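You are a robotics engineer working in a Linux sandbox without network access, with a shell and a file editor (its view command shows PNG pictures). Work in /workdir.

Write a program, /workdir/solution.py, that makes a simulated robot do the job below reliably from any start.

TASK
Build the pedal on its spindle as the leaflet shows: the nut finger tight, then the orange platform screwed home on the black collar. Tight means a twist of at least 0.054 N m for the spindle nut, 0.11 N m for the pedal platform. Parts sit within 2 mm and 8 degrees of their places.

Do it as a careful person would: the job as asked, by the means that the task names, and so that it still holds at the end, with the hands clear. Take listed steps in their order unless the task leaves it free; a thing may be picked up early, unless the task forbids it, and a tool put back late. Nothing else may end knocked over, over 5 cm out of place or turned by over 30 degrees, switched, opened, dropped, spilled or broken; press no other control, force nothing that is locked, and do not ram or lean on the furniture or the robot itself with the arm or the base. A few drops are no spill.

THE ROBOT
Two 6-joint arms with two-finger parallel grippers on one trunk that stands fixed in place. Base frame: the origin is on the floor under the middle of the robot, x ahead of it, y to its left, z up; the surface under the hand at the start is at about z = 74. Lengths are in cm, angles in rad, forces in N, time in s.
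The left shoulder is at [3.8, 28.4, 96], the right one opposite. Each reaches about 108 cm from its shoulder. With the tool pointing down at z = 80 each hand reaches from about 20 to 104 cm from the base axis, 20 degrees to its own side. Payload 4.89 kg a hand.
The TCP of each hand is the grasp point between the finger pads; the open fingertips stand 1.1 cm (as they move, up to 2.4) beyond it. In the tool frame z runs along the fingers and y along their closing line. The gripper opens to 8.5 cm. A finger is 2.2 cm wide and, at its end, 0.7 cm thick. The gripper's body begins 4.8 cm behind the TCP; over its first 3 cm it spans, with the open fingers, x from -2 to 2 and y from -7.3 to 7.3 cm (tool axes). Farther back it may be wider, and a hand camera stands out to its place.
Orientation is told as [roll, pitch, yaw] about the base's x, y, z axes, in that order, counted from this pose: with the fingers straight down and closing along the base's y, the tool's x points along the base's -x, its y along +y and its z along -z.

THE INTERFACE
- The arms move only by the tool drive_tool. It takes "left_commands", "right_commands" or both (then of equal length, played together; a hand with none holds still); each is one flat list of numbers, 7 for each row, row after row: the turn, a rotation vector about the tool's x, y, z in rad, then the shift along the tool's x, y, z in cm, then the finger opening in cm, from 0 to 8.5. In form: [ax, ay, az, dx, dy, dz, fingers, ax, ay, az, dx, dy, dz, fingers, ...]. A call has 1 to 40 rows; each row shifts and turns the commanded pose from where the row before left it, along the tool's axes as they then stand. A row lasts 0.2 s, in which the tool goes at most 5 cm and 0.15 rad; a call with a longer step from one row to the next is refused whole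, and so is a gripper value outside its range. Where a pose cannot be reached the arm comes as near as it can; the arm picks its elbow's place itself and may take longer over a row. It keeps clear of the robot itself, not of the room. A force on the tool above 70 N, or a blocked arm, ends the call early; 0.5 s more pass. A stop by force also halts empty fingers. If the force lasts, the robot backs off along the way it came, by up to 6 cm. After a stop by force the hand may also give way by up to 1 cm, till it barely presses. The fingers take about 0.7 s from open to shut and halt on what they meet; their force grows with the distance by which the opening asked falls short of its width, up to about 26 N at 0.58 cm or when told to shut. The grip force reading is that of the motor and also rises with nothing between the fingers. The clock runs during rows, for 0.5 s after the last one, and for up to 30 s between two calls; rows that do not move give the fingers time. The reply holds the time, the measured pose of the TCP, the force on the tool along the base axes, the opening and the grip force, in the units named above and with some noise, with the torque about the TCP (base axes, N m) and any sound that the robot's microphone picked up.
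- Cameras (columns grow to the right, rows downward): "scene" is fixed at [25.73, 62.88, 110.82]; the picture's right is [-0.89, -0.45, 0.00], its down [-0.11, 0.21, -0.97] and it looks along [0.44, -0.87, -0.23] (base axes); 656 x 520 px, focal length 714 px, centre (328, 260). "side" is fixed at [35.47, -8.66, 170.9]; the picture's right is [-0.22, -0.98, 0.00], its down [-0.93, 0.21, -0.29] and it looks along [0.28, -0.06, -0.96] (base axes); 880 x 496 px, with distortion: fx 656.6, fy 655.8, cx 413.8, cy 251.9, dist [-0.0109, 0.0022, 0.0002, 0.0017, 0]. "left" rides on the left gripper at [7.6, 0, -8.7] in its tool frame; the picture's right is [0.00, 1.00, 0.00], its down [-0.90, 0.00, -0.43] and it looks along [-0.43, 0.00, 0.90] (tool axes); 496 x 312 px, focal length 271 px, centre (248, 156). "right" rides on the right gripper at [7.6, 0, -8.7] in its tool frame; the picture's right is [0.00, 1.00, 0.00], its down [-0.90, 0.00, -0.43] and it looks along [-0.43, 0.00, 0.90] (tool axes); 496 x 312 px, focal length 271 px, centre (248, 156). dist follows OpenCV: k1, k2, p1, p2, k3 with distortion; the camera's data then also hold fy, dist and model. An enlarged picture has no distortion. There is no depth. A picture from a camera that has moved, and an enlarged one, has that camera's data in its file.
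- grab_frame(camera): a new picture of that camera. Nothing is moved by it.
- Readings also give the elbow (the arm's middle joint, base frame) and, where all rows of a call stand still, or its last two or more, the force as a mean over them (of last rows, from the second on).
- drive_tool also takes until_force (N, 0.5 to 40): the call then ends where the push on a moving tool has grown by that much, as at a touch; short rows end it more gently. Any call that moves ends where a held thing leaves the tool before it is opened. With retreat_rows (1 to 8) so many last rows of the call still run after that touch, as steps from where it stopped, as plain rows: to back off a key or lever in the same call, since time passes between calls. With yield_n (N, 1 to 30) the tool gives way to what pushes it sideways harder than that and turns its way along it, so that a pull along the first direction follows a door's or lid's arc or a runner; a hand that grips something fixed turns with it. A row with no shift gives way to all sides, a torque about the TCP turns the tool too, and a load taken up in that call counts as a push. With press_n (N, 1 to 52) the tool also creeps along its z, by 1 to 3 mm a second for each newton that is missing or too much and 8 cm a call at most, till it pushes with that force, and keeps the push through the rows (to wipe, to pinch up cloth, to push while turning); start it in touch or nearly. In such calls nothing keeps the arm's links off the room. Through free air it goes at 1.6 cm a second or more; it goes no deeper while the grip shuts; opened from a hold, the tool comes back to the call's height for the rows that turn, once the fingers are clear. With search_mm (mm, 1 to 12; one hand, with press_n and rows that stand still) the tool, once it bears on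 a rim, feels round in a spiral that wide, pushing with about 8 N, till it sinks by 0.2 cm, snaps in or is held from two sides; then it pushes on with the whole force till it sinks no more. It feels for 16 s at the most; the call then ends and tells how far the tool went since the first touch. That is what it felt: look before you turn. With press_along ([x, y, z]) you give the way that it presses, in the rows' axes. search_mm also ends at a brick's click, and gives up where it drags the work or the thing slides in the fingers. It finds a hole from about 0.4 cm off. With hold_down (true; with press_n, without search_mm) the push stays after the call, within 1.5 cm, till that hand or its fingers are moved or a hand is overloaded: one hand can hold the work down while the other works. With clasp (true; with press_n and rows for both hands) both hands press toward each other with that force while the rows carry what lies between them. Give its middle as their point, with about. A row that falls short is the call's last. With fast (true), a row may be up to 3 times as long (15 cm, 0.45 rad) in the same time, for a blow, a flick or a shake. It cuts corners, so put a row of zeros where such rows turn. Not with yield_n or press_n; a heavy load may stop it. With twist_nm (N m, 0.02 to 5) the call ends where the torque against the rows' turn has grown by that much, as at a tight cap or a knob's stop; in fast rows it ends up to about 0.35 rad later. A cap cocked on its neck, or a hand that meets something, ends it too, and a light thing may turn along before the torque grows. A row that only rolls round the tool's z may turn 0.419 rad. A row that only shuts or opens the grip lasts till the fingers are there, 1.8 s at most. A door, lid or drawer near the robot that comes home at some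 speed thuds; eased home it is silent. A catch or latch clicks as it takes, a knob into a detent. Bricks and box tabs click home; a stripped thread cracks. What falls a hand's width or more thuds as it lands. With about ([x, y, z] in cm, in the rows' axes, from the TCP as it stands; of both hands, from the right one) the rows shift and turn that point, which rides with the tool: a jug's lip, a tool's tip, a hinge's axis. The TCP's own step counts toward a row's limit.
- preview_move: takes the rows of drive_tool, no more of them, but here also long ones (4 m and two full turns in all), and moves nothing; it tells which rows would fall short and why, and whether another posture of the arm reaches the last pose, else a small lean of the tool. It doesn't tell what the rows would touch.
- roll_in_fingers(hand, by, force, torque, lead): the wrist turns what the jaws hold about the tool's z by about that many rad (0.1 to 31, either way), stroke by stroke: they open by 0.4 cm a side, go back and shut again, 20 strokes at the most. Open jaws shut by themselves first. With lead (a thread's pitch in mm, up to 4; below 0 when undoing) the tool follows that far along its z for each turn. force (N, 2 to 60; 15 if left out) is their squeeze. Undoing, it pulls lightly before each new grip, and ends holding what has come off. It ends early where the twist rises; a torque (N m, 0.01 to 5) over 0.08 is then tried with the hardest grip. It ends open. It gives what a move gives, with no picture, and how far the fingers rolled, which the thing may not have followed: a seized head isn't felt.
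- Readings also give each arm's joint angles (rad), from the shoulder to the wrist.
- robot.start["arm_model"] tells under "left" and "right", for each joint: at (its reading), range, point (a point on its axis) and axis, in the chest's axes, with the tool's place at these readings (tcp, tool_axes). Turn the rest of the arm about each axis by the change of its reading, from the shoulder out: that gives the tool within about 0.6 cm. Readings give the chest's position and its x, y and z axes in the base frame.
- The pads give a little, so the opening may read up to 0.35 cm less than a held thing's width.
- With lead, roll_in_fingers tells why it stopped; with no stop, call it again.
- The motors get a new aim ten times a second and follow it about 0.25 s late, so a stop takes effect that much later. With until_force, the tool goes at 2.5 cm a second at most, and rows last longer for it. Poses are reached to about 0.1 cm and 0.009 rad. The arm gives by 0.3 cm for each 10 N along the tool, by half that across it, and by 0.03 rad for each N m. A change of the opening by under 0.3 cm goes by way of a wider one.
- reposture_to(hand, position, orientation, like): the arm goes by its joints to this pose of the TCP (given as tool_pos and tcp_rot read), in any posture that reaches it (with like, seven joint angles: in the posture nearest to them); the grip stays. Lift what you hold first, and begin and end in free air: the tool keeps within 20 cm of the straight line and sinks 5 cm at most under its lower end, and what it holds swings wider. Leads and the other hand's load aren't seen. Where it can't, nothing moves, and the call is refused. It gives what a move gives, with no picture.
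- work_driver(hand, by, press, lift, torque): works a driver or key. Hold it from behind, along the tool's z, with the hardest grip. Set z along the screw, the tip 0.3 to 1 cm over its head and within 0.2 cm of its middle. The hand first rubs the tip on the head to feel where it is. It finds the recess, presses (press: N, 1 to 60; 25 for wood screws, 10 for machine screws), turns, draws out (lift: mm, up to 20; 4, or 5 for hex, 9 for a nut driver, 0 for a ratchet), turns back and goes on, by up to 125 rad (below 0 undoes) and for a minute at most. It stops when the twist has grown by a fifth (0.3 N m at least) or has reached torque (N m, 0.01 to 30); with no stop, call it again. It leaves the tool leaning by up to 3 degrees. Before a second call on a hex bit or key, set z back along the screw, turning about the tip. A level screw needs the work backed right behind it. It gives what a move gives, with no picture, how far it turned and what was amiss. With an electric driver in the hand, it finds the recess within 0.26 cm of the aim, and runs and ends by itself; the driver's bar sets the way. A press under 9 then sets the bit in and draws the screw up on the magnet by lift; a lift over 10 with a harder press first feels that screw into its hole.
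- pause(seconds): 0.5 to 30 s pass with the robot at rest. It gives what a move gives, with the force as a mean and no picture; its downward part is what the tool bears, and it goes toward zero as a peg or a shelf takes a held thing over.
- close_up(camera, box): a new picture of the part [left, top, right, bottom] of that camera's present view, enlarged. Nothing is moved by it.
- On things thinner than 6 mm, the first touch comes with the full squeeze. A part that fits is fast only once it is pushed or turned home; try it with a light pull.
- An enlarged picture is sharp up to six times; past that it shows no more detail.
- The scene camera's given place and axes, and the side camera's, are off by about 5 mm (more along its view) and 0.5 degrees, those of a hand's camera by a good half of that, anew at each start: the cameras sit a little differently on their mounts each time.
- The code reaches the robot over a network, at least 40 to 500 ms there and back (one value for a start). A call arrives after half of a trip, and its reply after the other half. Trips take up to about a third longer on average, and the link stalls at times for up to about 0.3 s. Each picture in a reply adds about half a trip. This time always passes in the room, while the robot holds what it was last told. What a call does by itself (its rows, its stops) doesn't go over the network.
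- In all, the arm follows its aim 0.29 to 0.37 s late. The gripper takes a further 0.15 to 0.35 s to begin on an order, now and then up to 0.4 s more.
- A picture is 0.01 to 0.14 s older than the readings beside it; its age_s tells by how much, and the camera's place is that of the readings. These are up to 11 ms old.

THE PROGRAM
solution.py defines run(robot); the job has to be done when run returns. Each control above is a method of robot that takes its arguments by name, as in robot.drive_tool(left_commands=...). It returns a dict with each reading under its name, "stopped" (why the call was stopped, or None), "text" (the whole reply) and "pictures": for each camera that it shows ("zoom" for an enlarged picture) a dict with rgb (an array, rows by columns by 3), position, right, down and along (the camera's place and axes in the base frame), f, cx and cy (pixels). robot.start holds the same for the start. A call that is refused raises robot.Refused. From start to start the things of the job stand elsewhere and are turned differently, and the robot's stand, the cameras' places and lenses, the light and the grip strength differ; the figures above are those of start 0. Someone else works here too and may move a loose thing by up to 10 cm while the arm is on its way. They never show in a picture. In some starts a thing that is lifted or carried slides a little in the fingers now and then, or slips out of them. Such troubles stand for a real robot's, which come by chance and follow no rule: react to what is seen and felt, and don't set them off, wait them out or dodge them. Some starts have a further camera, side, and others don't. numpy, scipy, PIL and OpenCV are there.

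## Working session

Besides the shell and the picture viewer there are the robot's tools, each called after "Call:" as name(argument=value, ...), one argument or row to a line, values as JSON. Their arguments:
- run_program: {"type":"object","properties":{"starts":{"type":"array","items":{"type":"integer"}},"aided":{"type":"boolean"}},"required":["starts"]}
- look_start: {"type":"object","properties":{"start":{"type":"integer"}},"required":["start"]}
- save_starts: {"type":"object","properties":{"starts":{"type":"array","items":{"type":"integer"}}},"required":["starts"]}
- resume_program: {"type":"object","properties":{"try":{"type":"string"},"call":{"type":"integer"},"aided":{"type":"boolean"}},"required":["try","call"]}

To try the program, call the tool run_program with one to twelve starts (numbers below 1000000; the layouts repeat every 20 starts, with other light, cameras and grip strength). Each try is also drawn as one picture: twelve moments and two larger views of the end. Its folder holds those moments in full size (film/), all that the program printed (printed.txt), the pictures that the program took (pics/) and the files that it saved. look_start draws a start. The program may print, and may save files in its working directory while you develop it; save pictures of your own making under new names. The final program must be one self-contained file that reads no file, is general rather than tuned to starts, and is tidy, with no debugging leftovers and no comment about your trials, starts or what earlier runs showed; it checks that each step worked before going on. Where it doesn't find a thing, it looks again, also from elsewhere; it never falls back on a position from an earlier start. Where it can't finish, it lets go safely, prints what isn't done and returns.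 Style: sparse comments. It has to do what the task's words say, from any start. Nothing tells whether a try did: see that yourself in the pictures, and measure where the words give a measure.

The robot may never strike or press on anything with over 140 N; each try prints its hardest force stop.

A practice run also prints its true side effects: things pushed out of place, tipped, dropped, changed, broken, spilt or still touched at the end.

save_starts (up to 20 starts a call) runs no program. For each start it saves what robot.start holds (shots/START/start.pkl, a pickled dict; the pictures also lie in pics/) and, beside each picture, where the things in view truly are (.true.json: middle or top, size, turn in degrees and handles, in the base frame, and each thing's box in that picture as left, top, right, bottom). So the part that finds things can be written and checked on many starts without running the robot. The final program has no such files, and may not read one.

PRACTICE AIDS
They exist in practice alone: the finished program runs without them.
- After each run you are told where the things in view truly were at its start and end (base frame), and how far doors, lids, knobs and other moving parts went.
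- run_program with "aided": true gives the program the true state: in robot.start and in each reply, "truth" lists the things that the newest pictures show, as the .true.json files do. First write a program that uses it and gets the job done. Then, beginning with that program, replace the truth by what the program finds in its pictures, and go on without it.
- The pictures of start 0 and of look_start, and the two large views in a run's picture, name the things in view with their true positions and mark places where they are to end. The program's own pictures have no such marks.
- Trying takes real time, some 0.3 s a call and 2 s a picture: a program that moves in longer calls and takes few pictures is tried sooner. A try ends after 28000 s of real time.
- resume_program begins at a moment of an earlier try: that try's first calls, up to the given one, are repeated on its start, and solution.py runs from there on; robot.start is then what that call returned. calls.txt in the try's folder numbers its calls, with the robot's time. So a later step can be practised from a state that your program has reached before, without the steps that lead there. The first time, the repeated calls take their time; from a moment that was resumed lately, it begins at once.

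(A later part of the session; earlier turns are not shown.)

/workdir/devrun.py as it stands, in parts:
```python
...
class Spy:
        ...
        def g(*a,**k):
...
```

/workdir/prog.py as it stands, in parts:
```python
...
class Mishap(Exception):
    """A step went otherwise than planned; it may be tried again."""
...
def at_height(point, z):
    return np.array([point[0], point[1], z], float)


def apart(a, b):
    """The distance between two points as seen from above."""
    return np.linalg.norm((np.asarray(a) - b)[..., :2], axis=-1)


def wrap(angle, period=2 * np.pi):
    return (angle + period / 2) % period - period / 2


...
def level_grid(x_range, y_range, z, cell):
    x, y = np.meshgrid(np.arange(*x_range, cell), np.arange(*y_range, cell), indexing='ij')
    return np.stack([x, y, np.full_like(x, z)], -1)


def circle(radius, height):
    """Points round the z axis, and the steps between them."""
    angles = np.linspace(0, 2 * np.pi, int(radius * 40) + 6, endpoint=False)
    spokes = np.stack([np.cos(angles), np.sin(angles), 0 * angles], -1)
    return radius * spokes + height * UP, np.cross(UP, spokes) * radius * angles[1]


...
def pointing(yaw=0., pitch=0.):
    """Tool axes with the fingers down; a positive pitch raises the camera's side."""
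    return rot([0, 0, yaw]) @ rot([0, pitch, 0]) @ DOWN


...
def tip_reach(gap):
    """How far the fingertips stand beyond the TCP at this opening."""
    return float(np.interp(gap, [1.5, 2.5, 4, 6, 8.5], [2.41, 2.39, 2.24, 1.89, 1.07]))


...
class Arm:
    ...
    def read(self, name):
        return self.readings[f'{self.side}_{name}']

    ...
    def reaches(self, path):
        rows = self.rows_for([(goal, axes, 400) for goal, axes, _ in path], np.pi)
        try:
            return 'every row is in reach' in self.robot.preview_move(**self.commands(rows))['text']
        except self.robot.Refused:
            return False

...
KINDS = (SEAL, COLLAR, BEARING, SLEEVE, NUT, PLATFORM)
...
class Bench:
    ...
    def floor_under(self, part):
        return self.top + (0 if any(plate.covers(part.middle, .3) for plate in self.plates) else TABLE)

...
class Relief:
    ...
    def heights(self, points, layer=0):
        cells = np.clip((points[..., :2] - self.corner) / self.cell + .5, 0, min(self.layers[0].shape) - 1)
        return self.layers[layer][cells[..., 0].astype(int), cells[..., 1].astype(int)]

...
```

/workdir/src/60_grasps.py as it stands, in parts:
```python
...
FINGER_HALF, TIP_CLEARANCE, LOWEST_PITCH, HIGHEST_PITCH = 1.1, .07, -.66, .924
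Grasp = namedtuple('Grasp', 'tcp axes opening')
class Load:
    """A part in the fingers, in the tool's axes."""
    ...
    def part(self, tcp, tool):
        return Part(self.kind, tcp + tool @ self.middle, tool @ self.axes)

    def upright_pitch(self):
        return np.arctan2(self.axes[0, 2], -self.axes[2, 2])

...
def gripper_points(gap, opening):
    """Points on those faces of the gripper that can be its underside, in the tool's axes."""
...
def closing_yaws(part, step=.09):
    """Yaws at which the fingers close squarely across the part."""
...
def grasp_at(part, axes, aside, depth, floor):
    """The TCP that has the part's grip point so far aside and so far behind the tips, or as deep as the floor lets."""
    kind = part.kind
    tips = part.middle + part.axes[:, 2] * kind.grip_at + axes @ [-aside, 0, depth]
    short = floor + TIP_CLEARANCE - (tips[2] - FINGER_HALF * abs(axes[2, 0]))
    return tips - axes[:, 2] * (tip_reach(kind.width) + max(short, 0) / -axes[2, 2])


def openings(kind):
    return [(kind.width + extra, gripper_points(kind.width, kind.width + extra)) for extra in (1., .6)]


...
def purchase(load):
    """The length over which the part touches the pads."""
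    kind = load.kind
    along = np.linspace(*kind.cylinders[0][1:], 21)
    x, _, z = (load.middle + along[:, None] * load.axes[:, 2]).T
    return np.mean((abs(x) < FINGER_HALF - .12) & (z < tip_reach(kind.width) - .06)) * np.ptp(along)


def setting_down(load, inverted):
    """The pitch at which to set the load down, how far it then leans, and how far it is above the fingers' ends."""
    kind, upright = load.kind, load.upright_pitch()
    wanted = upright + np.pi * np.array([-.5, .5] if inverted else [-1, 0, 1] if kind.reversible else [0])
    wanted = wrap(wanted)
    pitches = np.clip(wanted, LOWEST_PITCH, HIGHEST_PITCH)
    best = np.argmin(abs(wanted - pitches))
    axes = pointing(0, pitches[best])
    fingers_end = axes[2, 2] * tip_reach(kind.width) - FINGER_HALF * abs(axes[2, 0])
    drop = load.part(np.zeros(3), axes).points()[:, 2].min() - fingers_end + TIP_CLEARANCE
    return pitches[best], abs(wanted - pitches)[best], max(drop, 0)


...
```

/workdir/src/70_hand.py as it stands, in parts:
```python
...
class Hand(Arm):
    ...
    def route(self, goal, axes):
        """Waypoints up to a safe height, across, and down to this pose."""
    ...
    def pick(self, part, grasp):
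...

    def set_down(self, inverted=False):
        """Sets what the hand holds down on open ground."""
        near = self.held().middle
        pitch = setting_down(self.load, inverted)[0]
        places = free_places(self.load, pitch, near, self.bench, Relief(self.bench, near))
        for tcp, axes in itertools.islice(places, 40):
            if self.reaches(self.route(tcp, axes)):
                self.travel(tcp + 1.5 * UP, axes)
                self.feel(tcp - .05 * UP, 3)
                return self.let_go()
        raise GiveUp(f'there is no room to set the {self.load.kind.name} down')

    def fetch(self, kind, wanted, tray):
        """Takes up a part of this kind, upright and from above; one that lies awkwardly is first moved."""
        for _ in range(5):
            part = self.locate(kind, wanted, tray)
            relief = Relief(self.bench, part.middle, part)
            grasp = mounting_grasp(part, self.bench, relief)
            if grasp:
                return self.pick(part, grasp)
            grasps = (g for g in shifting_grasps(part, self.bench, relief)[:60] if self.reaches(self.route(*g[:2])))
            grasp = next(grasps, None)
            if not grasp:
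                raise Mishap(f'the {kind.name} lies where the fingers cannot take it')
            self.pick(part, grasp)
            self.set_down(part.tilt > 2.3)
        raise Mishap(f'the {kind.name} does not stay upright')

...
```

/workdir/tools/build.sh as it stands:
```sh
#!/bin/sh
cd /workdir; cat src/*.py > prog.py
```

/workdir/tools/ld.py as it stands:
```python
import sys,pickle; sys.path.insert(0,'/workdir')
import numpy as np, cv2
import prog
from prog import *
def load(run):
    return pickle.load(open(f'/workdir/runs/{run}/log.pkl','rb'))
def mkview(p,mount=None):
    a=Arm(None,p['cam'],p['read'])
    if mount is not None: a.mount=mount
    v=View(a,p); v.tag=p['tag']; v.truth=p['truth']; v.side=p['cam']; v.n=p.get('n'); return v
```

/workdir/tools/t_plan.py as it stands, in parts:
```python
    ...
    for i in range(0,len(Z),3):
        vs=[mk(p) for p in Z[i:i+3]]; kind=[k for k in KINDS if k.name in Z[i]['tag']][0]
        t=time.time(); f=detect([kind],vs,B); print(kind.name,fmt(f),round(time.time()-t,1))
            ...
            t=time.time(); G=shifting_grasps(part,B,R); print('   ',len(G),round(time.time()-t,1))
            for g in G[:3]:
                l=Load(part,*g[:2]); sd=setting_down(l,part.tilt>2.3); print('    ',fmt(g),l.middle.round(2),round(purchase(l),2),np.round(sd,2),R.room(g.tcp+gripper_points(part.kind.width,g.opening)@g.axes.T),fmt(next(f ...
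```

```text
     G([67.56, -26.73, 77.53] yp(0.40,-0.40) op1.99) [0.8  0.   2.23] 0.44 [-0.4  0.   0. ] 0.42 [[64.55, -26.68, 77.53], yp(-0.00,-0.40)]
     G([67.26, -26.85, 77.52] yp(0.40,-0.53) op1.99) [ 0.8  -0.    2.26] 0.41 [-0.53  0.    0.  ] 0.42 [[64.23, -26.68, 77.52], yp(-0.00,-0.53)]
     G([67.32, -26.41, 77.52] yp(-0.65,-0.53) op1.99) [ 0.8  -0.    2.26] 0.41 [-0.53  0.    0.  ] 0.42 [[64.23, -26.68, 77.52], yp(-0.00,-0.53)]
<platform [72.66, -23.99, 81.06] tilt0 yaw-180 m0.52 e26.9> G([72.66, -23.99, 86.32] yp(-1.57,0.00) op2.80) 0.0
== 14
seal [<seal [58.2, 16.5, 76.18] tilt0 yaw0 m0.61 e7.0>] 0.5
collar [<collar [67.99, 11.49, 76.88] tilt0 yaw0 m0.50 e6.7>] 2.0
bearing [<bearing [58.22, 11.51, 76.23] tilt0 yaw0 m0.75 e8.1>] 0.4
bearing [<bearing [68.24, 15.2, 75.42] tilt89 yaw113 m0.57 e4.5>] 0.4
bearing [] 0.1
nut [<nut [62.38, -20.55, 75.13] tilt0 yaw42 m0.65 e3.4>] 0.3
platform [<platform [67.66, -18.98, 81.03] tilt0 yaw0 m0.53 e28.2>] 3.6
<seal [58.2, 16.5, 76.18] tilt0 yaw0 m0.61 e7.0> G([58.2, 16.5, 78.24] yp(-0.00,0.00) op2.78) 0.1
<collar [67.99, 11.49, 76.88] tilt0 yaw0 m0.50 e6.7> G([67.99, 11.49, 78.53] yp(-0.00,0.00) op3.16) 0.2
<bearing [58.22, 11.51, 76.23] tilt0 yaw0 m0.75 e8.1> G([58.22, 11.51, 78.46] yp(-0.00,0.00) op2.29) 0.2
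<bearing [68.24, 15.2, 75.42] tilt89 yaw113 m0.57 e4.5> None 0.0
    80 0.1
     G([68.43, 14.42, 77.33] yp(1.81,0.00) op2.29) [-0.8   0.    1.91] 0.4 [0.92 0.67 0.04] 0.42 [[64.81, 21.75, 76.38], yp(-2.00,0.92)]
     G([68.38, 14.62, 77.33] yp(1.81,0.00) op2.29) [-0.6  -0.    1.91] 0.44 [0.92 0.67 0.2 ] 0.42 [[64.76, 21.64, 76.38], yp(-2.00,0.92)]
     G([68.45, 14.36, 77.39] yp(1.81,-0.13) op2.29) [-0.6   0.    2.07] 0.44 [0.92 0.54 0.16] 0.24 [[64.71, 21.53, 76.38], yp(-2.00,0.92)]
<nut [62.38, -20.55, 75.13] tilt0 yaw42 m0.65 e3.4> None 0.0
    14 0.1
     G([62.37, -20.56, 77.47] yp(0.21,-0.26) op1.99) [0.6  0.   2.26] 0.41 [-0.26  0.    0.  ] 0.42 [[59.37, -20.55, 77.47], yp(-0.00,-0.26)]
     G([62.57, -20.51, 77.47] yp(0.21,-0.26) op1.99) [0.8 0.  2.2] 0.44 [-0.26  0.    0.  ] 0.42 [[59.58, -20.55, 77.47], yp(-0.00,-0.26)]
     G([62.26, -20.58, 77.5] yp(0.21,-0.40) op1.99) [0.8  0.   2.23] 0.44 [-0.4  0.   0. ] 0.42 [[59.26, -20.55, 77.5], yp(-0.00,-0.40)]
<platform [67.66, -18.98, 81.03] tilt0 yaw0 m0.53 e28.2> G([67.66, -18.98, 86.29] yp(-1.57,0.00) op2.80) 0.0
== 15
seal [<seal [58.22, 16.49, 76.21] tilt0 yaw0 m0.57 e6.4>] 0.7
collar [<collar [69.52, 15.72, 75.71] tilt180 yaw-180 m0.48 e4.3>] 1.8
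bearing [<bearing [58.15, 12.72, 75.06] tilt0 yaw0 m0.73 e7.4>] 0.4
bearing [<bearing [68.0, 16.55, 76.26] tilt0 yaw-0 m0.76 e8.3>] 0.5
bearing [] 0.1
nut [<nut [61.47, -20.92, 75.16] tilt0 yaw51 m0.64 e3.3>] 0.4
platform [<platform [67.66, -18.97, 81.06] tilt0 yaw-0 m0.53 e27.6>] 3.4
<seal [58.22, 16.49, 76.21] tilt0 yaw0 m0.57 e6.4> G([58.22, 16.49, 78.27] yp(-0.00,0.00) op2.78) 0.1
<collar [69.52, 15.72, 75.71] tilt180 yaw-180 m0.48 e4.3> None 0.0
    52 0.4
     G([68.38, 16.37, 77.49] yp(-0.52,-0.66) op3.16) [ 0.05 -0.    2.21] 1.0 [0.91 0.   0.01] 0.24 [[63.72, 22.02, 76.42], yp(-2.40,0.91)]
     G([68.18, 16.49, 77.45] yp(-0.52,-0.66) op3.16) [-0.15 -0.    2.32] 0.9 [0.91 0.   0.  ] 0.24 [[63.74, 22.04, 76.64], yp(-2.40,0.91)]
     G([68.55, 16.28, 77.65] yp(-0.52,-0.53) op3.16) [ 0.   -0.    2.24] 1.0 [0.92 0.12 0.  ] 0.24 [[59.2, 22.01, 76.44], yp(-2.40,0.92)]
<bearing [58.15, 12.72, 75.06] tilt0 yaw0 m0.73 e7.4> G([58.15, 12.72, 77.29] yp(-1.53,0.00) op2.29) 0.1
<bearing [68.0, 16.55, 76.26] tilt0 yaw-0 m0.76 e8.3> None 0.1
    67 0.7
     G([67.65, 16.75, 78.17] yp(-0.52,0.00) op2.29) [-0.4   0.    1.91] 0.44 [0.   0.   0.32] 0.06 [[63.1, 22.55, 76.49], yp(-0.00,0.00)]
     G([67.42, 16.71, 78.17] yp(-0.26,0.00) op2.29) [-0.6   0.    1.91] 0.44 [0.   0.   0.32] 0.06 [[62.9, 22.55, 76.49], yp(-0.00,0.00)]
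     G([67.48, 16.85, 78.17] yp(-0.52,0.00) op2.29) [-0.6   0.    1.91] 0.44 [0.   0.   0.32] 0.06 [[62.9, 22.55, 76.49], yp(-0.00,0.00)]
<nut [61.47, -20.92, 75.16] tilt0 yaw51 m0.64 e3.3> None 0.0
    16 0.1
     G([61.46, -20.92, 77.5] yp(0.37,-0.26) op1.99) [ 0.6  -0.    2.26] 0.41 [-0.26  0.    0.  ] 0.42 [[59.96, -20.92, 77.5], yp(-0.00,-0.26)]
     G([61.66, -20.85, 77.5] yp(0.37,-0.26) op1.99) [0.8 0.  2.2] 0.44 [-0.26  0.    0.  ] 0.42 [[60.17, -20.92, 77.5], yp(-0.00,-0.26)]
     G([61.36, -20.97, 77.53] yp(0.37,-0.40) op1.99) [ 0.8  -0.    2.23] 0.44 [-0.4  0.   0. ] 0.42 [[59.85, -20.92, 77.53], yp(-0.00,-0.40)]
<platform [67.66, -18.97, 81.06] tilt0 yaw-0 m0.53 e27.6> G([67.66, -18.97, 86.32] yp(1.57,-0.00) op2.80) 0.0
== 18
seal [<seal [58.22, 16.51, 76.2] tilt0 yaw0 m0.58 e6.6>] 0.5
collar [<collar [68.0, 11.52, 76.9] tilt0 yaw0 m0.48 e6.1>] 1.7
bearing [<bearing [58.46, 12.9, 75.05] tilt0 yaw-180 m0.71 e7.1>] 0.4
bearing [<bearing [67.07, 16.06, 75.52] tilt57 yaw-150 m0.73 e7.1>] 0.4
bearing [<bearing [67.01, 15.94, 75.36] tilt29 yaw180 m0.53 e1.4>] 0.4
nut [<nut [64.11, -14.93, 75.15] tilt0 yaw3 m0.62 e3.2>] 0.4
platform [<platform [67.63, -18.97, 81.05] tilt0 yaw-0 m0.50 e25.3>] 3.2
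<seal [58.22, 16.51, 76.2] tilt0 yaw0 m0.58 e6.6> G([58.22, 16.51, 78.25] yp(1.17,-0.00) op2.78) 0.1
<collar [68.0, 11.52, 76.9] tilt0 yaw0 m0.48 e6.1> G([68.0, 11.52, 78.55] yp(-0.00,0.00) op3.16) 0.2
<bearing [58.46, 12.9, 75.05] tilt0 yaw-180 m0.71 e7.1> G([58.46, 12.9, 77.28] yp(1.35,-0.00) op2.29) 0.1
<bearing [67.07, 16.06, 75.52] tilt57 yaw-150 m0.73 e7.1> None 0.0
    0 0.0
<bearing [67.01, 15.94, 75.36] tilt29 yaw180 m0.53 e1.4> None 0.0
    0 0.1
<nut [64.11, -14.93, 75.15] tilt0 yaw3 m0.62 e3.2> None 0.0
    7 0.1
     G([63.71, -14.73, 77.51] yp(-0.47,-0.53) op1.99) [ 0.8  -0.    2.26] 0.41 [-0.53  0.    0.  ] 0.42 [[59.16, -19.43, 77.51], yp(-0.00,-0.53)]
     G([64.0, -14.88, 77.52] yp(-0.47,-0.40) op1.99) [0.8  0.   2.23] 0.44 [-0.4  0.   0. ] 0.24 [[59.48, -19.43, 77.52], yp(-0.00,-0.40)]
     G([64.0, -14.88, 77.52] yp(-0.47,-0.40) op1.59) [0.8  0.   2.23] 0.44 [-0.4  0.   0. ] 0.42 [[59.48, -19.43, 77.52], yp(-0.00,-0.40)]
<platform [67.63, -18.97, 81.05] tilt0 yaw-0 m0.50 e25.3> G([67.63, -18.97, 86.3] yp(1.57,-0.00) op2.80) 0.0
```

```bash
cd /workdir; python3 - <<'E'
s=open('src/60_grasps.py').read()
a=s.index('def setting_down')
s=s[:a]+'''def setting_down(load, lying):
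    """The pitch at which to set the load down, how far it then leans, and how far it has to fall."""
    kind = load.kind
    wanted = wrap(load.upright_pitch() + np.pi * np.array([-.5, .5] if lying else [0, kind.reversible]))
    pitches = np.clip(wanted, LOWEST_PITCH, HIGHEST_PITCH)
    best = np.argmin(abs(wanted - pitches))
    axes = pointing(0, pitches[best])
    fingers_end = axes[2, 2] * tip_reach(kind.width) - FINGER_HALF * abs(axes[2, 0])
    drop = load.part(np.zeros(3), axes).points()[:, 2].min() - fingers_end + TIP_CLEARANCE
    return pitches[best], abs(wanted - pitches)[best], max(drop, 0)


def shifting_grasps(part, bench, relief):
    """Ways, best first, to move the part into the open: (grasp, whether it has to be laid on its side for now)."""
    kind, floor, options = part.kind, bench.floor_under(part), []
    may_lean = {False: .58 * np.arctan(kind.radius / kind.half), True: .15}
    sweeps = openings(kind)
    for yaw, pitch in itertools.product(closing_yaws(part, .26), np.linspace(LOWEST_PITCH, HIGHEST_PITCH, 13)):
        axes = pointing(yaw, pitch)
        for aside, lying in itertools.product(np.linspace(-1.4, 1.4, 15), (False, True)):
            tcp = grasp_at(part, axes, aside, .5, floor)
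            load = Load(part, tcp, axes)
            hold = purchase(load) / min(np.ptp(kind.cylinders[0][1:]), .8)
            if hold < .6 or lying and (part.tilt < 1 or kind.half < .8 * kind.radius):
                continue
            put_pitch, lean, drop = setting_down(load, lying)
            if lean > may_lean[lying] or drop > .7:
                continue
            for opening, points in sweeps:
                room = relief.room(tcp + points @ axes.T)
                if room:
                    merit = .5 * np.log(room) + opening + 2 * min(hold, 1) - 2 * drop - 1.5 * lean - 3 * lying
                    merit -= .8 * abs(aside) + .4 * abs(pitch) + .4 * abs(put_pitch) + .1 * abs(yaw)
                    options.append((merit, Grasp(tcp, axes, opening), lying))
    return [option[1:] for option in sorted(options, key=lambda option: -option[0])]


def free_places(load, pitch, near, bench, relief):
    """Poses, nearest first, at which the load can be let go on open, level ground."""
    kind, points = load.kind, gripper_points(load.kind.width, load.kind.width + 1)
    spots = (near * [1, 1, 0] + level_grid((-24, 12), (-21, 21), 0, 1.5)).reshape(-1, 3)
    around = np.concatenate([circle(r, 0)[0] for r in np.arange(0, 4 + max(kind.radius, kind.half), .4)])
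    for spot in sorted(spots, key=lambda spot: apart(spot, near - [12, 0, 0])):
        floors = relief.heights(spot + around)
        if np.ptp(floors) > .01 or floors.max() > bench.top + .01:
            continue
        for yaw in np.array([1, -1, .7, -.7, .4, -.4, 1.3, -1.3, 0]) * np.pi / 2:
            axes = pointing(yaw, pitch)
            lowest = min(load.part(np.zeros(3), axes).points()[:, 2].min(), (points @ axes[2]).min() - TIP_CLEARANCE)
            tcp = at_height(spot - axes @ load.middle, floors[0] - lowest)
            if relief.room(tcp + points @ axes.T) > .4:
                yield tcp, axes


'''
open('src/60_grasps.py','w').write(s)
s=open('src/70_hand.py').read()
s=s.replace("def set_down(self, inverted=False):","def set_down(self, lying=False):").replace("setting_down(self.load, inverted)","setting_down(self.load, lying)")
s=s.replace('''            grasps = (g for g in shifting_grasps(part, self.bench, relief)[:60] if self.reaches(self.route(*g[:2])))
            grasp = next(grasps, None)
            if not grasp:
                raise Mishap(f'the {kind.name} lies where the fingers cannot take it')
            self.pick(part, grasp)
            self.set_down(part.tilt > 2.3)
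''','''            for grasp, lying in shifting_grasps(part, self.bench, relief)[:80]:
                if self.reaches(self.route(grasp.tcp, grasp.axes)):
                    self.pick(part, grasp)
                    self.set_down(lying)
                    break
            else:
                raise Mishap(f'the {kind.name} lies where the fingers cannot take it')
''')
open('src/70_hand.py','w').write(s)
s=open('tools/t_plan.py').read()
s=s.replace("kind=[k for k in KINDS if k.name in Z[i]['tag']][0]","kind=[k for k in KINDS if Z[i]['tag'].endswith(k.name)][0]")
s=s.replace("for g in G[:3]:","for g,ly in G[:3]:").replace("setting_down(l,part.tilt>2.3); print('    ',","setting_down(l,ly); print('    ',ly,")
open('tools/t_plan.py','w').write(s)
E
tools/build.sh; python3 tools/t_plan.py | grep -v '^[a-z]'
```

```text
== 11
<seal [63.19, 11.51, 76.21] tilt0 yaw-0 m0.60 e7.0> G([63.19, 11.51, 78.27] yp(-1.17,0.00) op2.78) 0.1
<collar [71.56, 12.69, 75.92] tilt90 yaw-90 m0.53 e5.1> None 0.0
    162 0.2
     False G([71.52, 13.03, 77.82] yp(1.67,-0.13) op3.16) [0.6  0.   1.84] 1.0 [0.92 0.51 0.45] 0.24 [[55.06, 10.86, 76.4], yp(-1.57,0.92)]
     False G([71.57, 12.54, 77.74] yp(-1.48,0.40) op3.16) [-0.57 -0.    1.74] 1.0 [-0.66  0.51  0.3 ] 0.12 [[55.06, 11.17, 76.65], yp(1.57,-0.66)]
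     False G([71.55, 12.79, 77.8] yp(1.67,-0.26) op3.16) [0.59 0.   1.79] 1.0 [0.92 0.37 0.55] 0.24 [[55.06, 10.91, 76.4], yp(-1.57,0.92)]
<bearing [63.08, 8.03, 75.06] tilt0 yaw-0 m0.76 e7.8> G([63.08, 8.03, 77.29] yp(1.62,0.00) op2.29) 0.1
<bearing [68.35, 6.08, 75.06] tilt0 yaw-0 m0.75 e7.6> G([68.35, 6.08, 77.29] yp(-0.99,0.00) op2.29) 0.2
<sleeve [68.19, 9.03, 77.11] tilt0 yaw-0 m0.65 e4.1> G([68.19, 9.03, 79.12] yp(-0.00,0.00) op2.01) 0.1
<nut [67.68, -26.68, 75.16] tilt0 yaw53 m0.62 e3.2> None 0.0
    12 0.1
     False G([67.56, -26.73, 77.53] yp(0.40,-0.40) op1.99) [0.8  0.   2.23] 0.44 [-0.4  0.   0. ] 0.42 [[55.68, -26.8, 76.73], yp(1.57,-0.40)]
     False G([67.26, -26.85, 77.52] yp(0.40,-0.53) op1.99) [ 0.8  -0.    2.26] 0.41 [-0.53  0.    0.  ] 0.42 [[55.68, -27.13, 76.72], yp(1.57,-0.53)]
     False G([67.32, -26.41, 77.52] yp(-0.65,-0.53) op1.99) [ 0.8  -0.    2.26] 0.41 [-0.53  0.    0.  ] 0.42 [[55.68, -27.13, 76.72], yp(1.57,-0.53)]
<platform [72.66, -23.99, 81.06] tilt0 yaw-180 m0.52 e26.9> G([72.66, -23.99, 86.32] yp(-1.57,0.00) op2.80) 0.0
== 14
<seal [58.2, 16.5, 76.18] tilt0 yaw0 m0.61 e7.0> G([58.2, 16.5, 78.24] yp(-0.00,0.00) op2.78) 0.1
<collar [67.99, 11.49, 76.88] tilt0 yaw0 m0.50 e6.7> G([67.99, 11.49, 78.53] yp(-0.00,0.00) op3.16) 0.2
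<bearing [58.22, 11.51, 76.23] tilt0 yaw0 m0.75 e8.1> G([58.22, 11.51, 78.46] yp(-0.00,0.00) op2.29) 0.2
<bearing [68.24, 15.2, 75.42] tilt89 yaw113 m0.57 e4.5> None 0.0
    80 0.1
     False G([68.42, 14.46, 77.47] yp(-1.33,0.26) op2.29) [ 0.2  -0.    2.18] 0.44 [-0.66  0.67  0.23] 0.24 [[50.24, 14.02, 76.63], yp(1.57,-0.66)]
     False G([68.45, 14.36, 77.39] yp(1.81,-0.13) op2.29) [-0.6   0.    2.07] 0.44 [0.92 0.54 0.16] 0.24 [[50.24, 13.91, 76.38], yp(-1.57,0.92)]
     False G([68.47, 14.26, 77.47] yp(-1.33,0.26) op2.29) [ 0.4  -0.    2.23] 0.44 [-0.66  0.67  0.07] 0.12 [[50.24, 14.15, 76.63], yp(1.57,-0.66)]
<sleeve [63.18, 13.99, 77.08] tilt0 yaw0 m0.68 e4.3> G([63.18, 13.99, 79.09] yp(-0.00,0.00) op2.01) 0.1
<nut [62.38, -20.55, 75.13] tilt0 yaw42 m0.65 e3.4> None 0.0
    14 0.2
     False G([62.37, -20.56, 77.47] yp(0.21,-0.26) op1.99) [0.6  0.   2.26] 0.41 [-0.26  0.    0.  ] 0.42 [[50.38, -20.56, 76.67], yp(1.57,-0.26)]
     False G([62.57, -20.51, 77.47] yp(0.21,-0.26) op1.99) [0.8 0.  2.2] 0.44 [-0.26  0.    0.  ] 0.42 [[50.38, -20.36, 76.67], yp(1.57,-0.26)]
     False G([62.26, -20.58, 77.5] yp(0.21,-0.40) op1.99) [0.8  0.   2.23] 0.44 [-0.4  0.   0. ] 0.42 [[50.38, -20.68, 76.7], yp(1.57,-0.40)]
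<platform [67.66, -18.98, 81.03] tilt0 yaw0 m0.53 e28.2> G([67.66, -18.98, 86.29] yp(-1.57,0.00) op2.80) 0.0
== 15
<seal [58.22, 16.49, 76.21] tilt0 yaw0 m0.57 e6.4> G([58.22, 16.49, 78.27] yp(-0.00,0.00) op2.78) 0.1
<collar [69.52, 15.72, 75.71] tilt180 yaw-180 m0.48 e4.3> None 0.0
    48 0.7
     True G([68.38, 16.37, 77.49] yp(-0.52,-0.66) op3.16) [ 0.05 -0.    2.21] 1.0 [0.91 0.   0.01] 0.24 [[50.02, 13.94, 76.42], yp(-1.57,0.91)]
     True G([68.55, 16.28, 77.65] yp(-0.52,-0.53) op3.16) [ 0.   -0.    2.24] 1.0 [0.92 0.12 0.  ] 0.24 [[50.02, 13.93, 76.44], yp(-1.57,0.92)]
     True G([68.52, 16.3, 77.61] yp(-0.52,-0.66) op3.16) [ 0.25 -0.    2.21] 1.0 [0.91 0.   0.17] 0.24 [[50.02, 13.82, 76.42], yp(-1.57,0.91)]
<bearing [58.15, 12.72, 75.06] tilt0 yaw0 m0.73 e7.4> G([58.15, 12.72, 77.29] yp(-1.53,0.00) op2.29) 0.1
<bearing [68.0, 16.55, 76.26] tilt0 yaw-0 m0.76 e8.3> None 0.1
    67 0.8
     False G([67.65, 16.75, 78.17] yp(-0.52,0.00) op2.29) [-0.4   0.    1.91] 0.44 [0.   0.   0.32] 0.06 [[50.0, 16.15, 76.49], yp(1.57,-0.00)]
     False G([67.42, 16.71, 78.17] yp(-0.26,0.00) op2.29) [-0.6   0.    1.91] 0.44 [0.   0.   0.32] 0.06 [[50.0, 15.95, 76.49], yp(1.57,-0.00)]
     False G([67.48, 16.85, 78.17] yp(-0.52,0.00) op2.29) [-0.6   0.    1.91] 0.44 [0.   0.   0.32] 0.06 [[50.0, 15.95, 76.49], yp(1.57,-0.00)]
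<sleeve [63.2, 13.99, 77.11] tilt0 yaw-0 m0.66 e4.2> G([63.2, 13.99, 79.12] yp(-0.00,0.00) op2.01) 0.1
<nut [61.47, -20.92, 75.16] tilt0 yaw51 m0.64 e3.3> None 0.0
    16 0.1
     False G([61.46, -20.92, 77.5] yp(0.37,-0.26) op1.99) [ 0.6  -0.    2.26] 0.41 [-0.26  0.    0.  ] 0.42 [[49.47, -20.93, 76.7], yp(1.57,-0.26)]
     False G([61.66, -20.85, 77.5] yp(0.37,-0.26) op1.99) [0.8 0.  2.2] 0.44 [-0.26  0.    0.  ] 0.42 [[49.47, -20.72, 76.7], yp(1.57,-0.26)]
     False G([61.36, -20.97, 77.53] yp(0.37,-0.40) op1.99) [ 0.8  -0.    2.23] 0.44 [-0.4  0.   0. ] 0.42 [[49.47, -21.04, 76.73], yp(1.57,-0.40)]
<platform [67.66, -18.97, 81.06] tilt0 yaw-0 m0.53 e27.6> G([67.66, -18.97, 86.32] yp(1.57,-0.00) op2.80) 0.0
== 18
<seal [58.22, 16.51, 76.2] tilt0 yaw0 m0.58 e6.6> G([58.22, 16.51, 78.25] yp(1.17,-0.00) op2.78) 0.1
<collar [68.0, 11.52, 76.9] tilt0 yaw0 m0.48 e6.1> G([68.0, 11.52, 78.55] yp(-0.00,0.00) op3.16) 0.2
<bearing [58.46, 12.9, 75.05] tilt0 yaw-180 m0.71 e7.1> G([58.46, 12.9, 77.28] yp(1.26,-0.00) op2.29) 0.1
<bearing [67.07, 16.06, 75.52] tilt57 yaw-150 m0.73 e7.1> None 0.0
    80 0.1
     False G([66.15, 15.53, 77.4] yp(0.52,-0.13) op2.29) [-0.8  -0.    2.01] 0.44 [0.86 0.   0.31] 0.24 [[50.57, 15.06, 76.48], yp(-1.57,0.86)]
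     False G([65.89, 15.38, 77.48] yp(0.52,-0.26) op2.29) [-0.8   0.    2.25] 0.34 [0.73 0.   0.14] 0.24 [[50.57, 15.16, 76.6], yp(-1.57,0.73)]
     False G([66.37, 15.66, 77.43] yp(0.52,-0.00) op2.29) [-0.8  -0.    1.91] 0.42 [0.92 0.07 0.33] 0.24 [[50.57, 15.02, 76.4], yp(-1.57,0.92)]
<sleeve [63.2, 14.0, 77.1] tilt0 yaw-0 m0.63 e3.9> G([63.2, 14.0, 79.11] yp(-0.00,0.00) op2.01) 0.1
<nut [64.11, -14.93, 75.15] tilt0 yaw3 m0.62 e3.2> None 0.0
    7 0.1
     False G([63.71, -14.73, 77.51] yp(-0.47,-0.53) op1.99) [ 0.8  -0.    2.26] 0.41 [-0.53  0.    0.  ] 0.42 [[50.61, -15.38, 76.71], yp(1.57,-0.53)]
     False G([64.0, -14.88, 77.52] yp(-0.47,-0.40) op1.99) [0.8  0.   2.23] 0.44 [-0.4  0.   0. ] 0.24 [[50.61, -15.06, 76.72], yp(1.57,-0.40)]
     False G([64.0, -14.88, 77.52] yp(-0.47,-0.40) op1.59) [0.8  0.   2.23] 0.44 [-0.4  0.   0. ] 0.42 [[50.61, -15.06, 76.72], yp(1.57,-0.40)]
<platform [67.63, -18.97, 81.05] tilt0 yaw-0 m0.50 e25.3> G([67.63, -18.97, 86.3] yp(1.57,-0.00) op2.80) 0.0
```

Call:
run_program(
  starts=[0,1,2,3,4,5,11,14,15,16,18,19],
  aided=true,
)

```text
start 0: the program ran to its end; ended at 454 s after 315 calls; force stops 0; side effects: none; picture: runs/016_start0/film.png
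truly, at the start (base frame, cm): spindle seal middle [63.2, 6.5, 76.2], turned -90.0 degrees; lock collar middle [72.9, 1.5, 76.9], turned -95.0 degrees; pedal bearing middle [66.9, 1.0, 75.0], turned -82.0 degrees; pedal bearing middle [73.0, 5.2, 75.0], turned -80.0 degrees; bearing sleeve middle [68.2, 4.0, 77.1], turned -90.0 degrees; spindle nut middle [64.7, -29.0, 75.1], turned -90.0 degrees; pedal platform middle [72.7, -29.0, 81.0], turned -90.0 degrees; yellow plug middle [57.7, -48.6, 74.6], turned 0.0 degrees; red plug middle [64.1, -48.6, 74.6], turned 0.0 degrees; white plug middle [60.9, -55.0, 74.6], turned 0.0 degrees; blue plug middle [67.3, -55.0, 74.6], turned 0.0 degrees
truly, at the end (base frame, cm): spindle seal middle [69.2, -12.0, 80.6], turned -90.0 degrees; lock collar middle [69.2, -12.0, 81.7], turned -96.0 degrees; pedal bearing middle [57.4, -12.4, 74.2], turned -23.0 degrees; pedal bearing middle [57.1, -12.2, 74.7], turned 99.0 degrees; bearing sleeve middle [68.2, 4.0, 77.1], turned -90.0 degrees; spindle nut middle [64.7, -29.0, 75.1], turned -90.0 degrees; pedal platform middle [72.7, -29.0, 81.0], turned -90.0 degrees; yellow plug middle [57.7, -48.6, 74.6], turned 0.0 degrees; red plug middle [64.1, -48.6, 74.6], turned 0.0 degrees; white plug middle [60.9, -55.0, 74.6], turned 0.0 degrees; leaflet middle [90.6, -10.6, 87.3], turned -84.0 degrees; blue plug middle [67.3, -55.0, 74.6], turned 0.0 degrees
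2, 0.7, 0.7] Tz0.01 gap8.51/0.0 pic96
n281 t403  l.fetch(bearing, [bearing, sleeve, nut, platform], Plate)
n287 t411    detect([bearing, sleeve, nut, platform], [View, View, View]) -> [<bearing [79.98, 2.08, 74.65] tilt54 yaw29 m0.55 e5.2>, <sleeve [68.19, 4.01, 77.15] tilt0 yaw-0 m0.66 e4.2>]
n293 t422   l.locate(bearing, [bearing, sleeve, nut, platform], Plate) -> <bearing [79.76, 2.7, 74.93] tilt74 yaw11 m0.62 e5.8> | at [77.44, 5.18, 90.95] d[-0.04, -0.02, -0.07] F[-0.2, -0.2, 0.8] Tz0.0 gap8.51/0.1 pic102 TRUE sleeve [68.2, 4.0, 77.1] y-90 t0 cpu4
n293 t422   mounting_grasp(<bearing [79.76, 2.7, 74.93] tilt74 yaw11 m0.62 e5.8>) -> None
n293  l.fetch(bearing, [bearing, sleeve, nut, platform], Plate) RAISED Mishap the bearing lies where the fingers cannot take it
n293 t422  recover(left)
n294 t424   l.fingers(8.500) -> 8.510 | at [77.45, 5.18, 90.96] d[-0.03, -0.02, -0.06] F[-0.4, 0.1, 0.7] Tz-0.03 gap8.51/0.1
n294 t424  recover -> None
n298 t429  l.inspect(bearing, 7.800) -> None | at [58.95, -17.55, 94.18] d[-0.03, 0.0, -0.01] F[0.0, -0.4, -0.3] Tz0.02 gap8.51/0.0 pic104
n298 t429  l.fetch(bearing, [bearing, sleeve, nut, platform], Plate)
n304 t436    detect([bearing, sleeve, nut, platform], [View, View, View]) -> [<bearing [80.0, 2.0, 74.6] tilt54 yaw0 m0.50 e4.5>, <sleeve [68.19, 4.01, 77.15] tilt0 yaw0 m0.64 e4.0>]
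n310 t447   l.locate(bearing, [bearing, sleeve, nut, platform], Plate) -> <bearing [79.86, 1.78, 74.88] tilt73 yaw3 m0.62 e5.8> | at [77.52, -1.18, 91.04] d[0.0, -0.04, -0.01] F[0.7, 0.6, -0.5] Tz-0.04 gap8.51/0.1 pic110 TRUE sleeve [68.2, 4.0, 77.1] y-90 t0 cpu3
n310 t447   mounting_grasp(<bearing [79.86, 1.78, 74.88] tilt73 yaw3 m0.62 e5.8>) -> None
n310  l.fetch(bearing, [bearing, sleeve, nut, platform], Plate) RAISED Mishap the bearing lies where the fingers cannot take it
n310 t447  recover(left)
n311 t449   l.fingers(8.500) -> 8.510 | at [77.52, -1.17, 91.05] d[0.0, -0.03, 0.0] F[-0.5, 0.4, 0.5] Tz0.01 gap8.51/0.1
n311 t449  recover -> None
n315 t454  l.inspect(bearing, 7.800) -> None | at [59.03, -6.3, 94.26] d[0.02, 0.09, 0.05] F[-0.1, -0.9, 0.0] Tz0.0 gap8.51/0.0 pic112
n315 stack(bearing, 7.800) RAISED GiveUp the bearing would not go onto the spindle
Not done: bearing, sleeve, bearing, nut, platform (the bearing would not go onto the spindle).
PLATES [([69.179, -11.992, 74.951], np.float64(0.001)), ([68.161, 4.001, 74.951], np.float64(0.0011)), ([69.203, -28.981, 74.951], np.float64(0.0025))]
END clock 453.9 calls 315 pics 113

start 1: the program ran to its end; ended at 446 s after 284 calls; force stops 0; side effects: none; picture: runs/016_start1/film.png
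truly, at the start (base frame, cm): spindle seal middle [58.2, 16.5, 76.2], turned -90.0 degrees; lock collar middle [68.0, 11.5, 76.9], turned -91.0 degrees; pedal bearing middle [59.5, 12.1, 75.0], turned -84.0 degrees; pedal bearing middle [66.9, 15.8, 75.0], turned -85.0 degrees; bearing sleeve middle [63.2, 14.0, 77.1], turned -90.0 degrees; spindle nut middle [60.6, -20.1, 75.1], turned -69.0 degrees; pedal platform middle [67.7, -19.0, 81.0], turned -90.0 degrees; leaflet middle [84.2, -4.2, 87.3], turned -85.0 degrees; red plug middle [59.1, -38.6, 74.6], turned 0.0 degrees; yellow plug middle [52.7, -38.6, 74.6], turned 0.0 degrees; blue plug middle [62.3, -45.0, 74.6], turned 0.0 degrees; white plug middle [55.9, -45.0, 74.6], turned 0.0 degrees
truly, at the end (base frame, cm): spindle seal middle [64.2, -2.0, 80.6], turned -90.0 degrees; lock collar middle [64.2, -2.0, 81.7], turned -91.0 degrees; pedal bearing middle [64.2, -2.0, 82.9], turned -104.0 degrees; pedal bearing middle [64.9, 2.6, 75.0], turned -115.0 degrees; bearing sleeve middle [64.2, -2.0, 84.3], turned -90.0 degrees; spindle nut middle [60.6, -20.1, 75.1], turned -69.0 degrees; pedal platform middle [67.7, -19.0, 81.0], turned -90.0 degrees; yellow plug middle [52.7, -38.6, 74.6], turned 0.0 degrees; red plug middle [59.1, -38.6, 74.6], turned 0.0 degrees; white plug middle [55.9, -45.0, 74.6], turned 0.0 degrees; leaflet middle [84.2, -4.2, 87.3], turned -85.0 degrees; blue plug middle [62.3, -45.0, 74.6], turned 0.0 degrees
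] d[-0.01, 0.01, 0.01] F[0.0, 0.2, 0.3] Tz-0.02 gap8.51/0.0
n246 t390  recover -> None
n250 t395  l.inspect(bearing, 10.500) -> None | at [53.96, -7.51, 96.81] d[-0.02, 0.04, -0.01] F[0.3, -0.1, 0.3] Tz0.0 gap8.51/0.1 pic96
n250 t395  l.fetch(bearing, [bearing, nut, platform], Plate)
n256 t403    detect([bearing, nut, platform], [View, View, View]) -> [<bearing [64.92, 2.55, 75.11] tilt13 yaw179 m0.70 e7.6>]
n262 t413   l.locate(bearing, [bearing, nut, platform], Plate) -> <bearing [64.88, 2.6, 75.04] tilt0 yaw-0 m0.78 e8.1> | at [62.47, -0.55, 90.97] d[0.02, 0.02, -0.01] F[0.0, 0.6, 0.3] Tz-0.03 gap8.51/0.1 pic102 TRUE bearing [64.9, 2.6, 75.0] y-115 t0
n262 t413   mounting_grasp(<bearing [64.88, 2.6, 75.04] tilt0 yaw-0 m0.78 e8.1>) -> None
n262  l.fetch(bearing, [bearing, nut, platform], Plate) RAISED Mishap the bearing lies where the fingers cannot take it
n262 t413  recover(left)
n263 t415   l.fingers(8.500) -> 8.510 | at [62.47, -0.55, 90.98] d[0.02, 0.02, -0.0] F[0.3, -0.5, -0.1] Tz0.0 gap8.51/0.1
n263 t415  recover -> None
n267 t420  l.inspect(bearing, 10.500) -> None | at [54.0, 3.46, 96.82] d[0.01, -0.07, -0.0] F[-0.1, -0.4, -0.2] Tz-0.01 gap8.51/0.0 pic104
n267 t420  l.fetch(bearing, [bearing, nut, platform], Plate)
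n273 t428    detect([bearing, nut, platform], [View, View, View]) -> [<bearing [64.93, 2.54, 75.02] tilt16 yaw121 m0.69 e7.4>]
n279 t438   l.locate(bearing, [bearing, nut, platform], Plate) -> <bearing [64.87, 2.61, 75.04] tilt0 yaw-150 m0.78 e8.1> | at [62.48, 5.7, 90.97] d[0.02, 0.02, -0.01] F[-0.2, -0.7, -0.2] Tz0.01 gap8.51/0.0 pic110 TRUE bearing [64.9, 2.6, 75.0] y-115 t0
n279 t438   mounting_grasp(<bearing [64.87, 2.61, 75.04] tilt0 yaw-150 m0.78 e8.1>) -> None
n279  l.fetch(bearing, [bearing, nut, platform], Plate) RAISED Mishap the bearing lies where the fingers cannot take it
n279 t438  recover(left)
n280 t440   l.fingers(8.500) -> 8.510 | at [62.48, 5.69, 90.97] d[0.02, 0.01, -0.01] F[0.2, 0.7, -0.5] Tz0.0 gap8.51/0.0
n280 t440  recover -> None
n284 t446  l.inspect(bearing, 10.500) -> None | at [53.95, -7.54, 96.8] d[-0.03, 0.02, -0.02] F[0.3, 0.9, -0.1] Tz-0.01 gap8.51/0.1 pic112
n284 stack(bearing, 10.500) RAISED GiveUp the bearing would not go onto the spindle
Not done: bearing, nut, platform (the bearing would not go onto the spindle).
PLATES [([64.171, -1.999, 74.887], np.float64(-0.0003)), ([63.18, 14.011, 74.887], np.float64(-0.0005)), ([64.162, -19.012, 74.887], np.float64(-0.0))]
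END clock 445.6 calls 284 pics 113

start 2: the program ran to its end; ended at 259 s after 131 calls; force stops 0; side effects: none; picture: runs/016_start2/film.png
truly, at the start (base frame, cm): spindle seal middle [58.2, 6.5, 76.2], turned -90.0 degrees; lock collar middle [68.0, 1.5, 76.9], turned -90.0 degrees; pedal bearing middle [59.4, 2.3, 75.0], turned -90.0 degrees; pedal bearing middle [68.0, 6.5, 76.2], turned -87.0 degrees; bearing sleeve middle [63.2, 4.0, 77.1], turned -90.0 degrees; spindle nut middle [60.6, -25.6, 75.1], turned -66.0 degrees; pedal platform middle [67.7, -29.0, 81.0], turned -90.0 degrees; leaflet middle [88.5, -19.6, 87.3], turned -90.0 degrees; red plug middle [59.1, -48.6, 74.6], turned 0.0 degrees; yellow plug middle [52.7, -48.6, 74.6], turned 0.0 degrees; blue plug middle [62.3, -55.0, 74.6], turned 0.0 degrees; white plug middle [55.9, -55.0, 74.6], turned 0.0 degrees
truly, at the end (base frame, cm): spindle seal middle [64.1, -11.9, 82.6], turned -104.0 degrees; lock collar middle [68.0, 1.5, 76.9], turned -90.0 degrees; pedal bearing middle [59.4, 2.3, 75.0], turned -90.0 degrees; pedal bearing middle [68.0, 6.5, 76.2], turned -87.0 degrees; bearing sleeve middle [63.2, 4.0, 77.1], turned -90.0 degrees; spindle nut middle [60.6, -25.6, 75.1], turned -66.0 degrees; pedal platform middle [67.7, -29.0, 81.0], turned -90.0 degrees; yellow plug middle [52.7, -48.6, 74.6], turned 0.0 degrees; red plug middle [59.1, -48.6, 74.6], turned 0.0 degrees; white plug middle [55.9, -55.0, 74.6], turned 0.0 degrees; blue plug middle [62.3, -55.0, 74.6], turned 0.0 degrees
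ollar [67.82, 6.86, 76.1] tilt28 yaw-90 m0.32 e0.3>] cpu14
n101 t173    detect([seal, collar, bearing, sleeve, nut, platform], [View, View, View]) -> [<bearing [67.97, 6.5, 76.24] tilt0 yaw-0 m0.44 e3.9>, <sleeve [63.16, 4.04, 77.09] tilt0 yaw0 m0.71 e3.2>, <collar [71.71, 19.86, 75.01] tilt87 yaw90 m0.32 e1.7>, <bearing [59.38, 2.34, 75.04] tilt0 yaw-0 m0.78 e1.5>, <collar [63.16, 19.82, 75.13] tilt87 yaw90 m0.30 e1.5>, <collar [68.08, 1.36, 75.69] tilt0 yaw-0 m0.40 e0.9>] cpu6
n107 t187    detect([seal, collar, bearing, sleeve, nut, platform], [View, View, View]) -> [<bearing [40.03, -13.81, 74.56] tilt87 yaw-173 m0.36 e1.7>, <collar [37.86, -10.47, 76.54] tilt90 yaw-163 m0.42 e1.5>, <collar [37.06, -5.71, 75.14] tilt97 yaw3 m0.44 e0.7>] cpu5
n113 t202    detect([seal, collar, bearing, sleeve, nut, platform], [View, View, View]) -> [<bearing [34.97, 17.83, 74.69] tilt87 yaw134 m0.32 e1.1>] cpu16
n119 t227    detect([seal, collar, bearing, sleeve, nut, platform], [View, View, View]) -> [<platform [67.66, -28.96, 81.04] tilt0 yaw-0 m0.47 e17.6>, <bearing [60.58, -25.5, 75.18] tilt19 yaw-0 m0.48 e3.9>, <bearing [79.28, -25.31, 74.48] tilt50 yaw28 m0.55 e3.4>, <bearing [79.1, -18.04, 74.65] tilt49 yaw-0 m0.55 e2.7>, <bearing [70.82, -30.13, 74.1] tilt55 yaw-0 m0.39 e2.5>, <bearing [78.99, -27.43, 74.78] tilt49 yaw-0 m0.62 e1.8>, <bearing [79.12, -16.84, 74.68] tilt51 yaw0 m0.59 e1.8>] cpu12
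n119 t227    detect([seal, collar, bearing, sleeve, nut, platform], []) -> []
n125 t246    detect([seal, collar, bearing, sleeve, nut, platform], [View, View, View]) -> [<collar [67.98, 1.54, 76.89] tilt0 yaw0 m0.54 e7.8>, <sleeve [63.18, 4.04, 77.09] tilt0 yaw-0 m0.74 e4.9>, <collar [70.41, 19.31, 75.36] tilt55 yaw90 m0.38 e0.9>] cpu4
n131 t259    detect([seal, collar, bearing, sleeve, nut, platform], [View, View, View]) -> [<collar [31.29, 15.93, 75.09] tilt90 yaw-177 m0.53 e1.3>] cpu7
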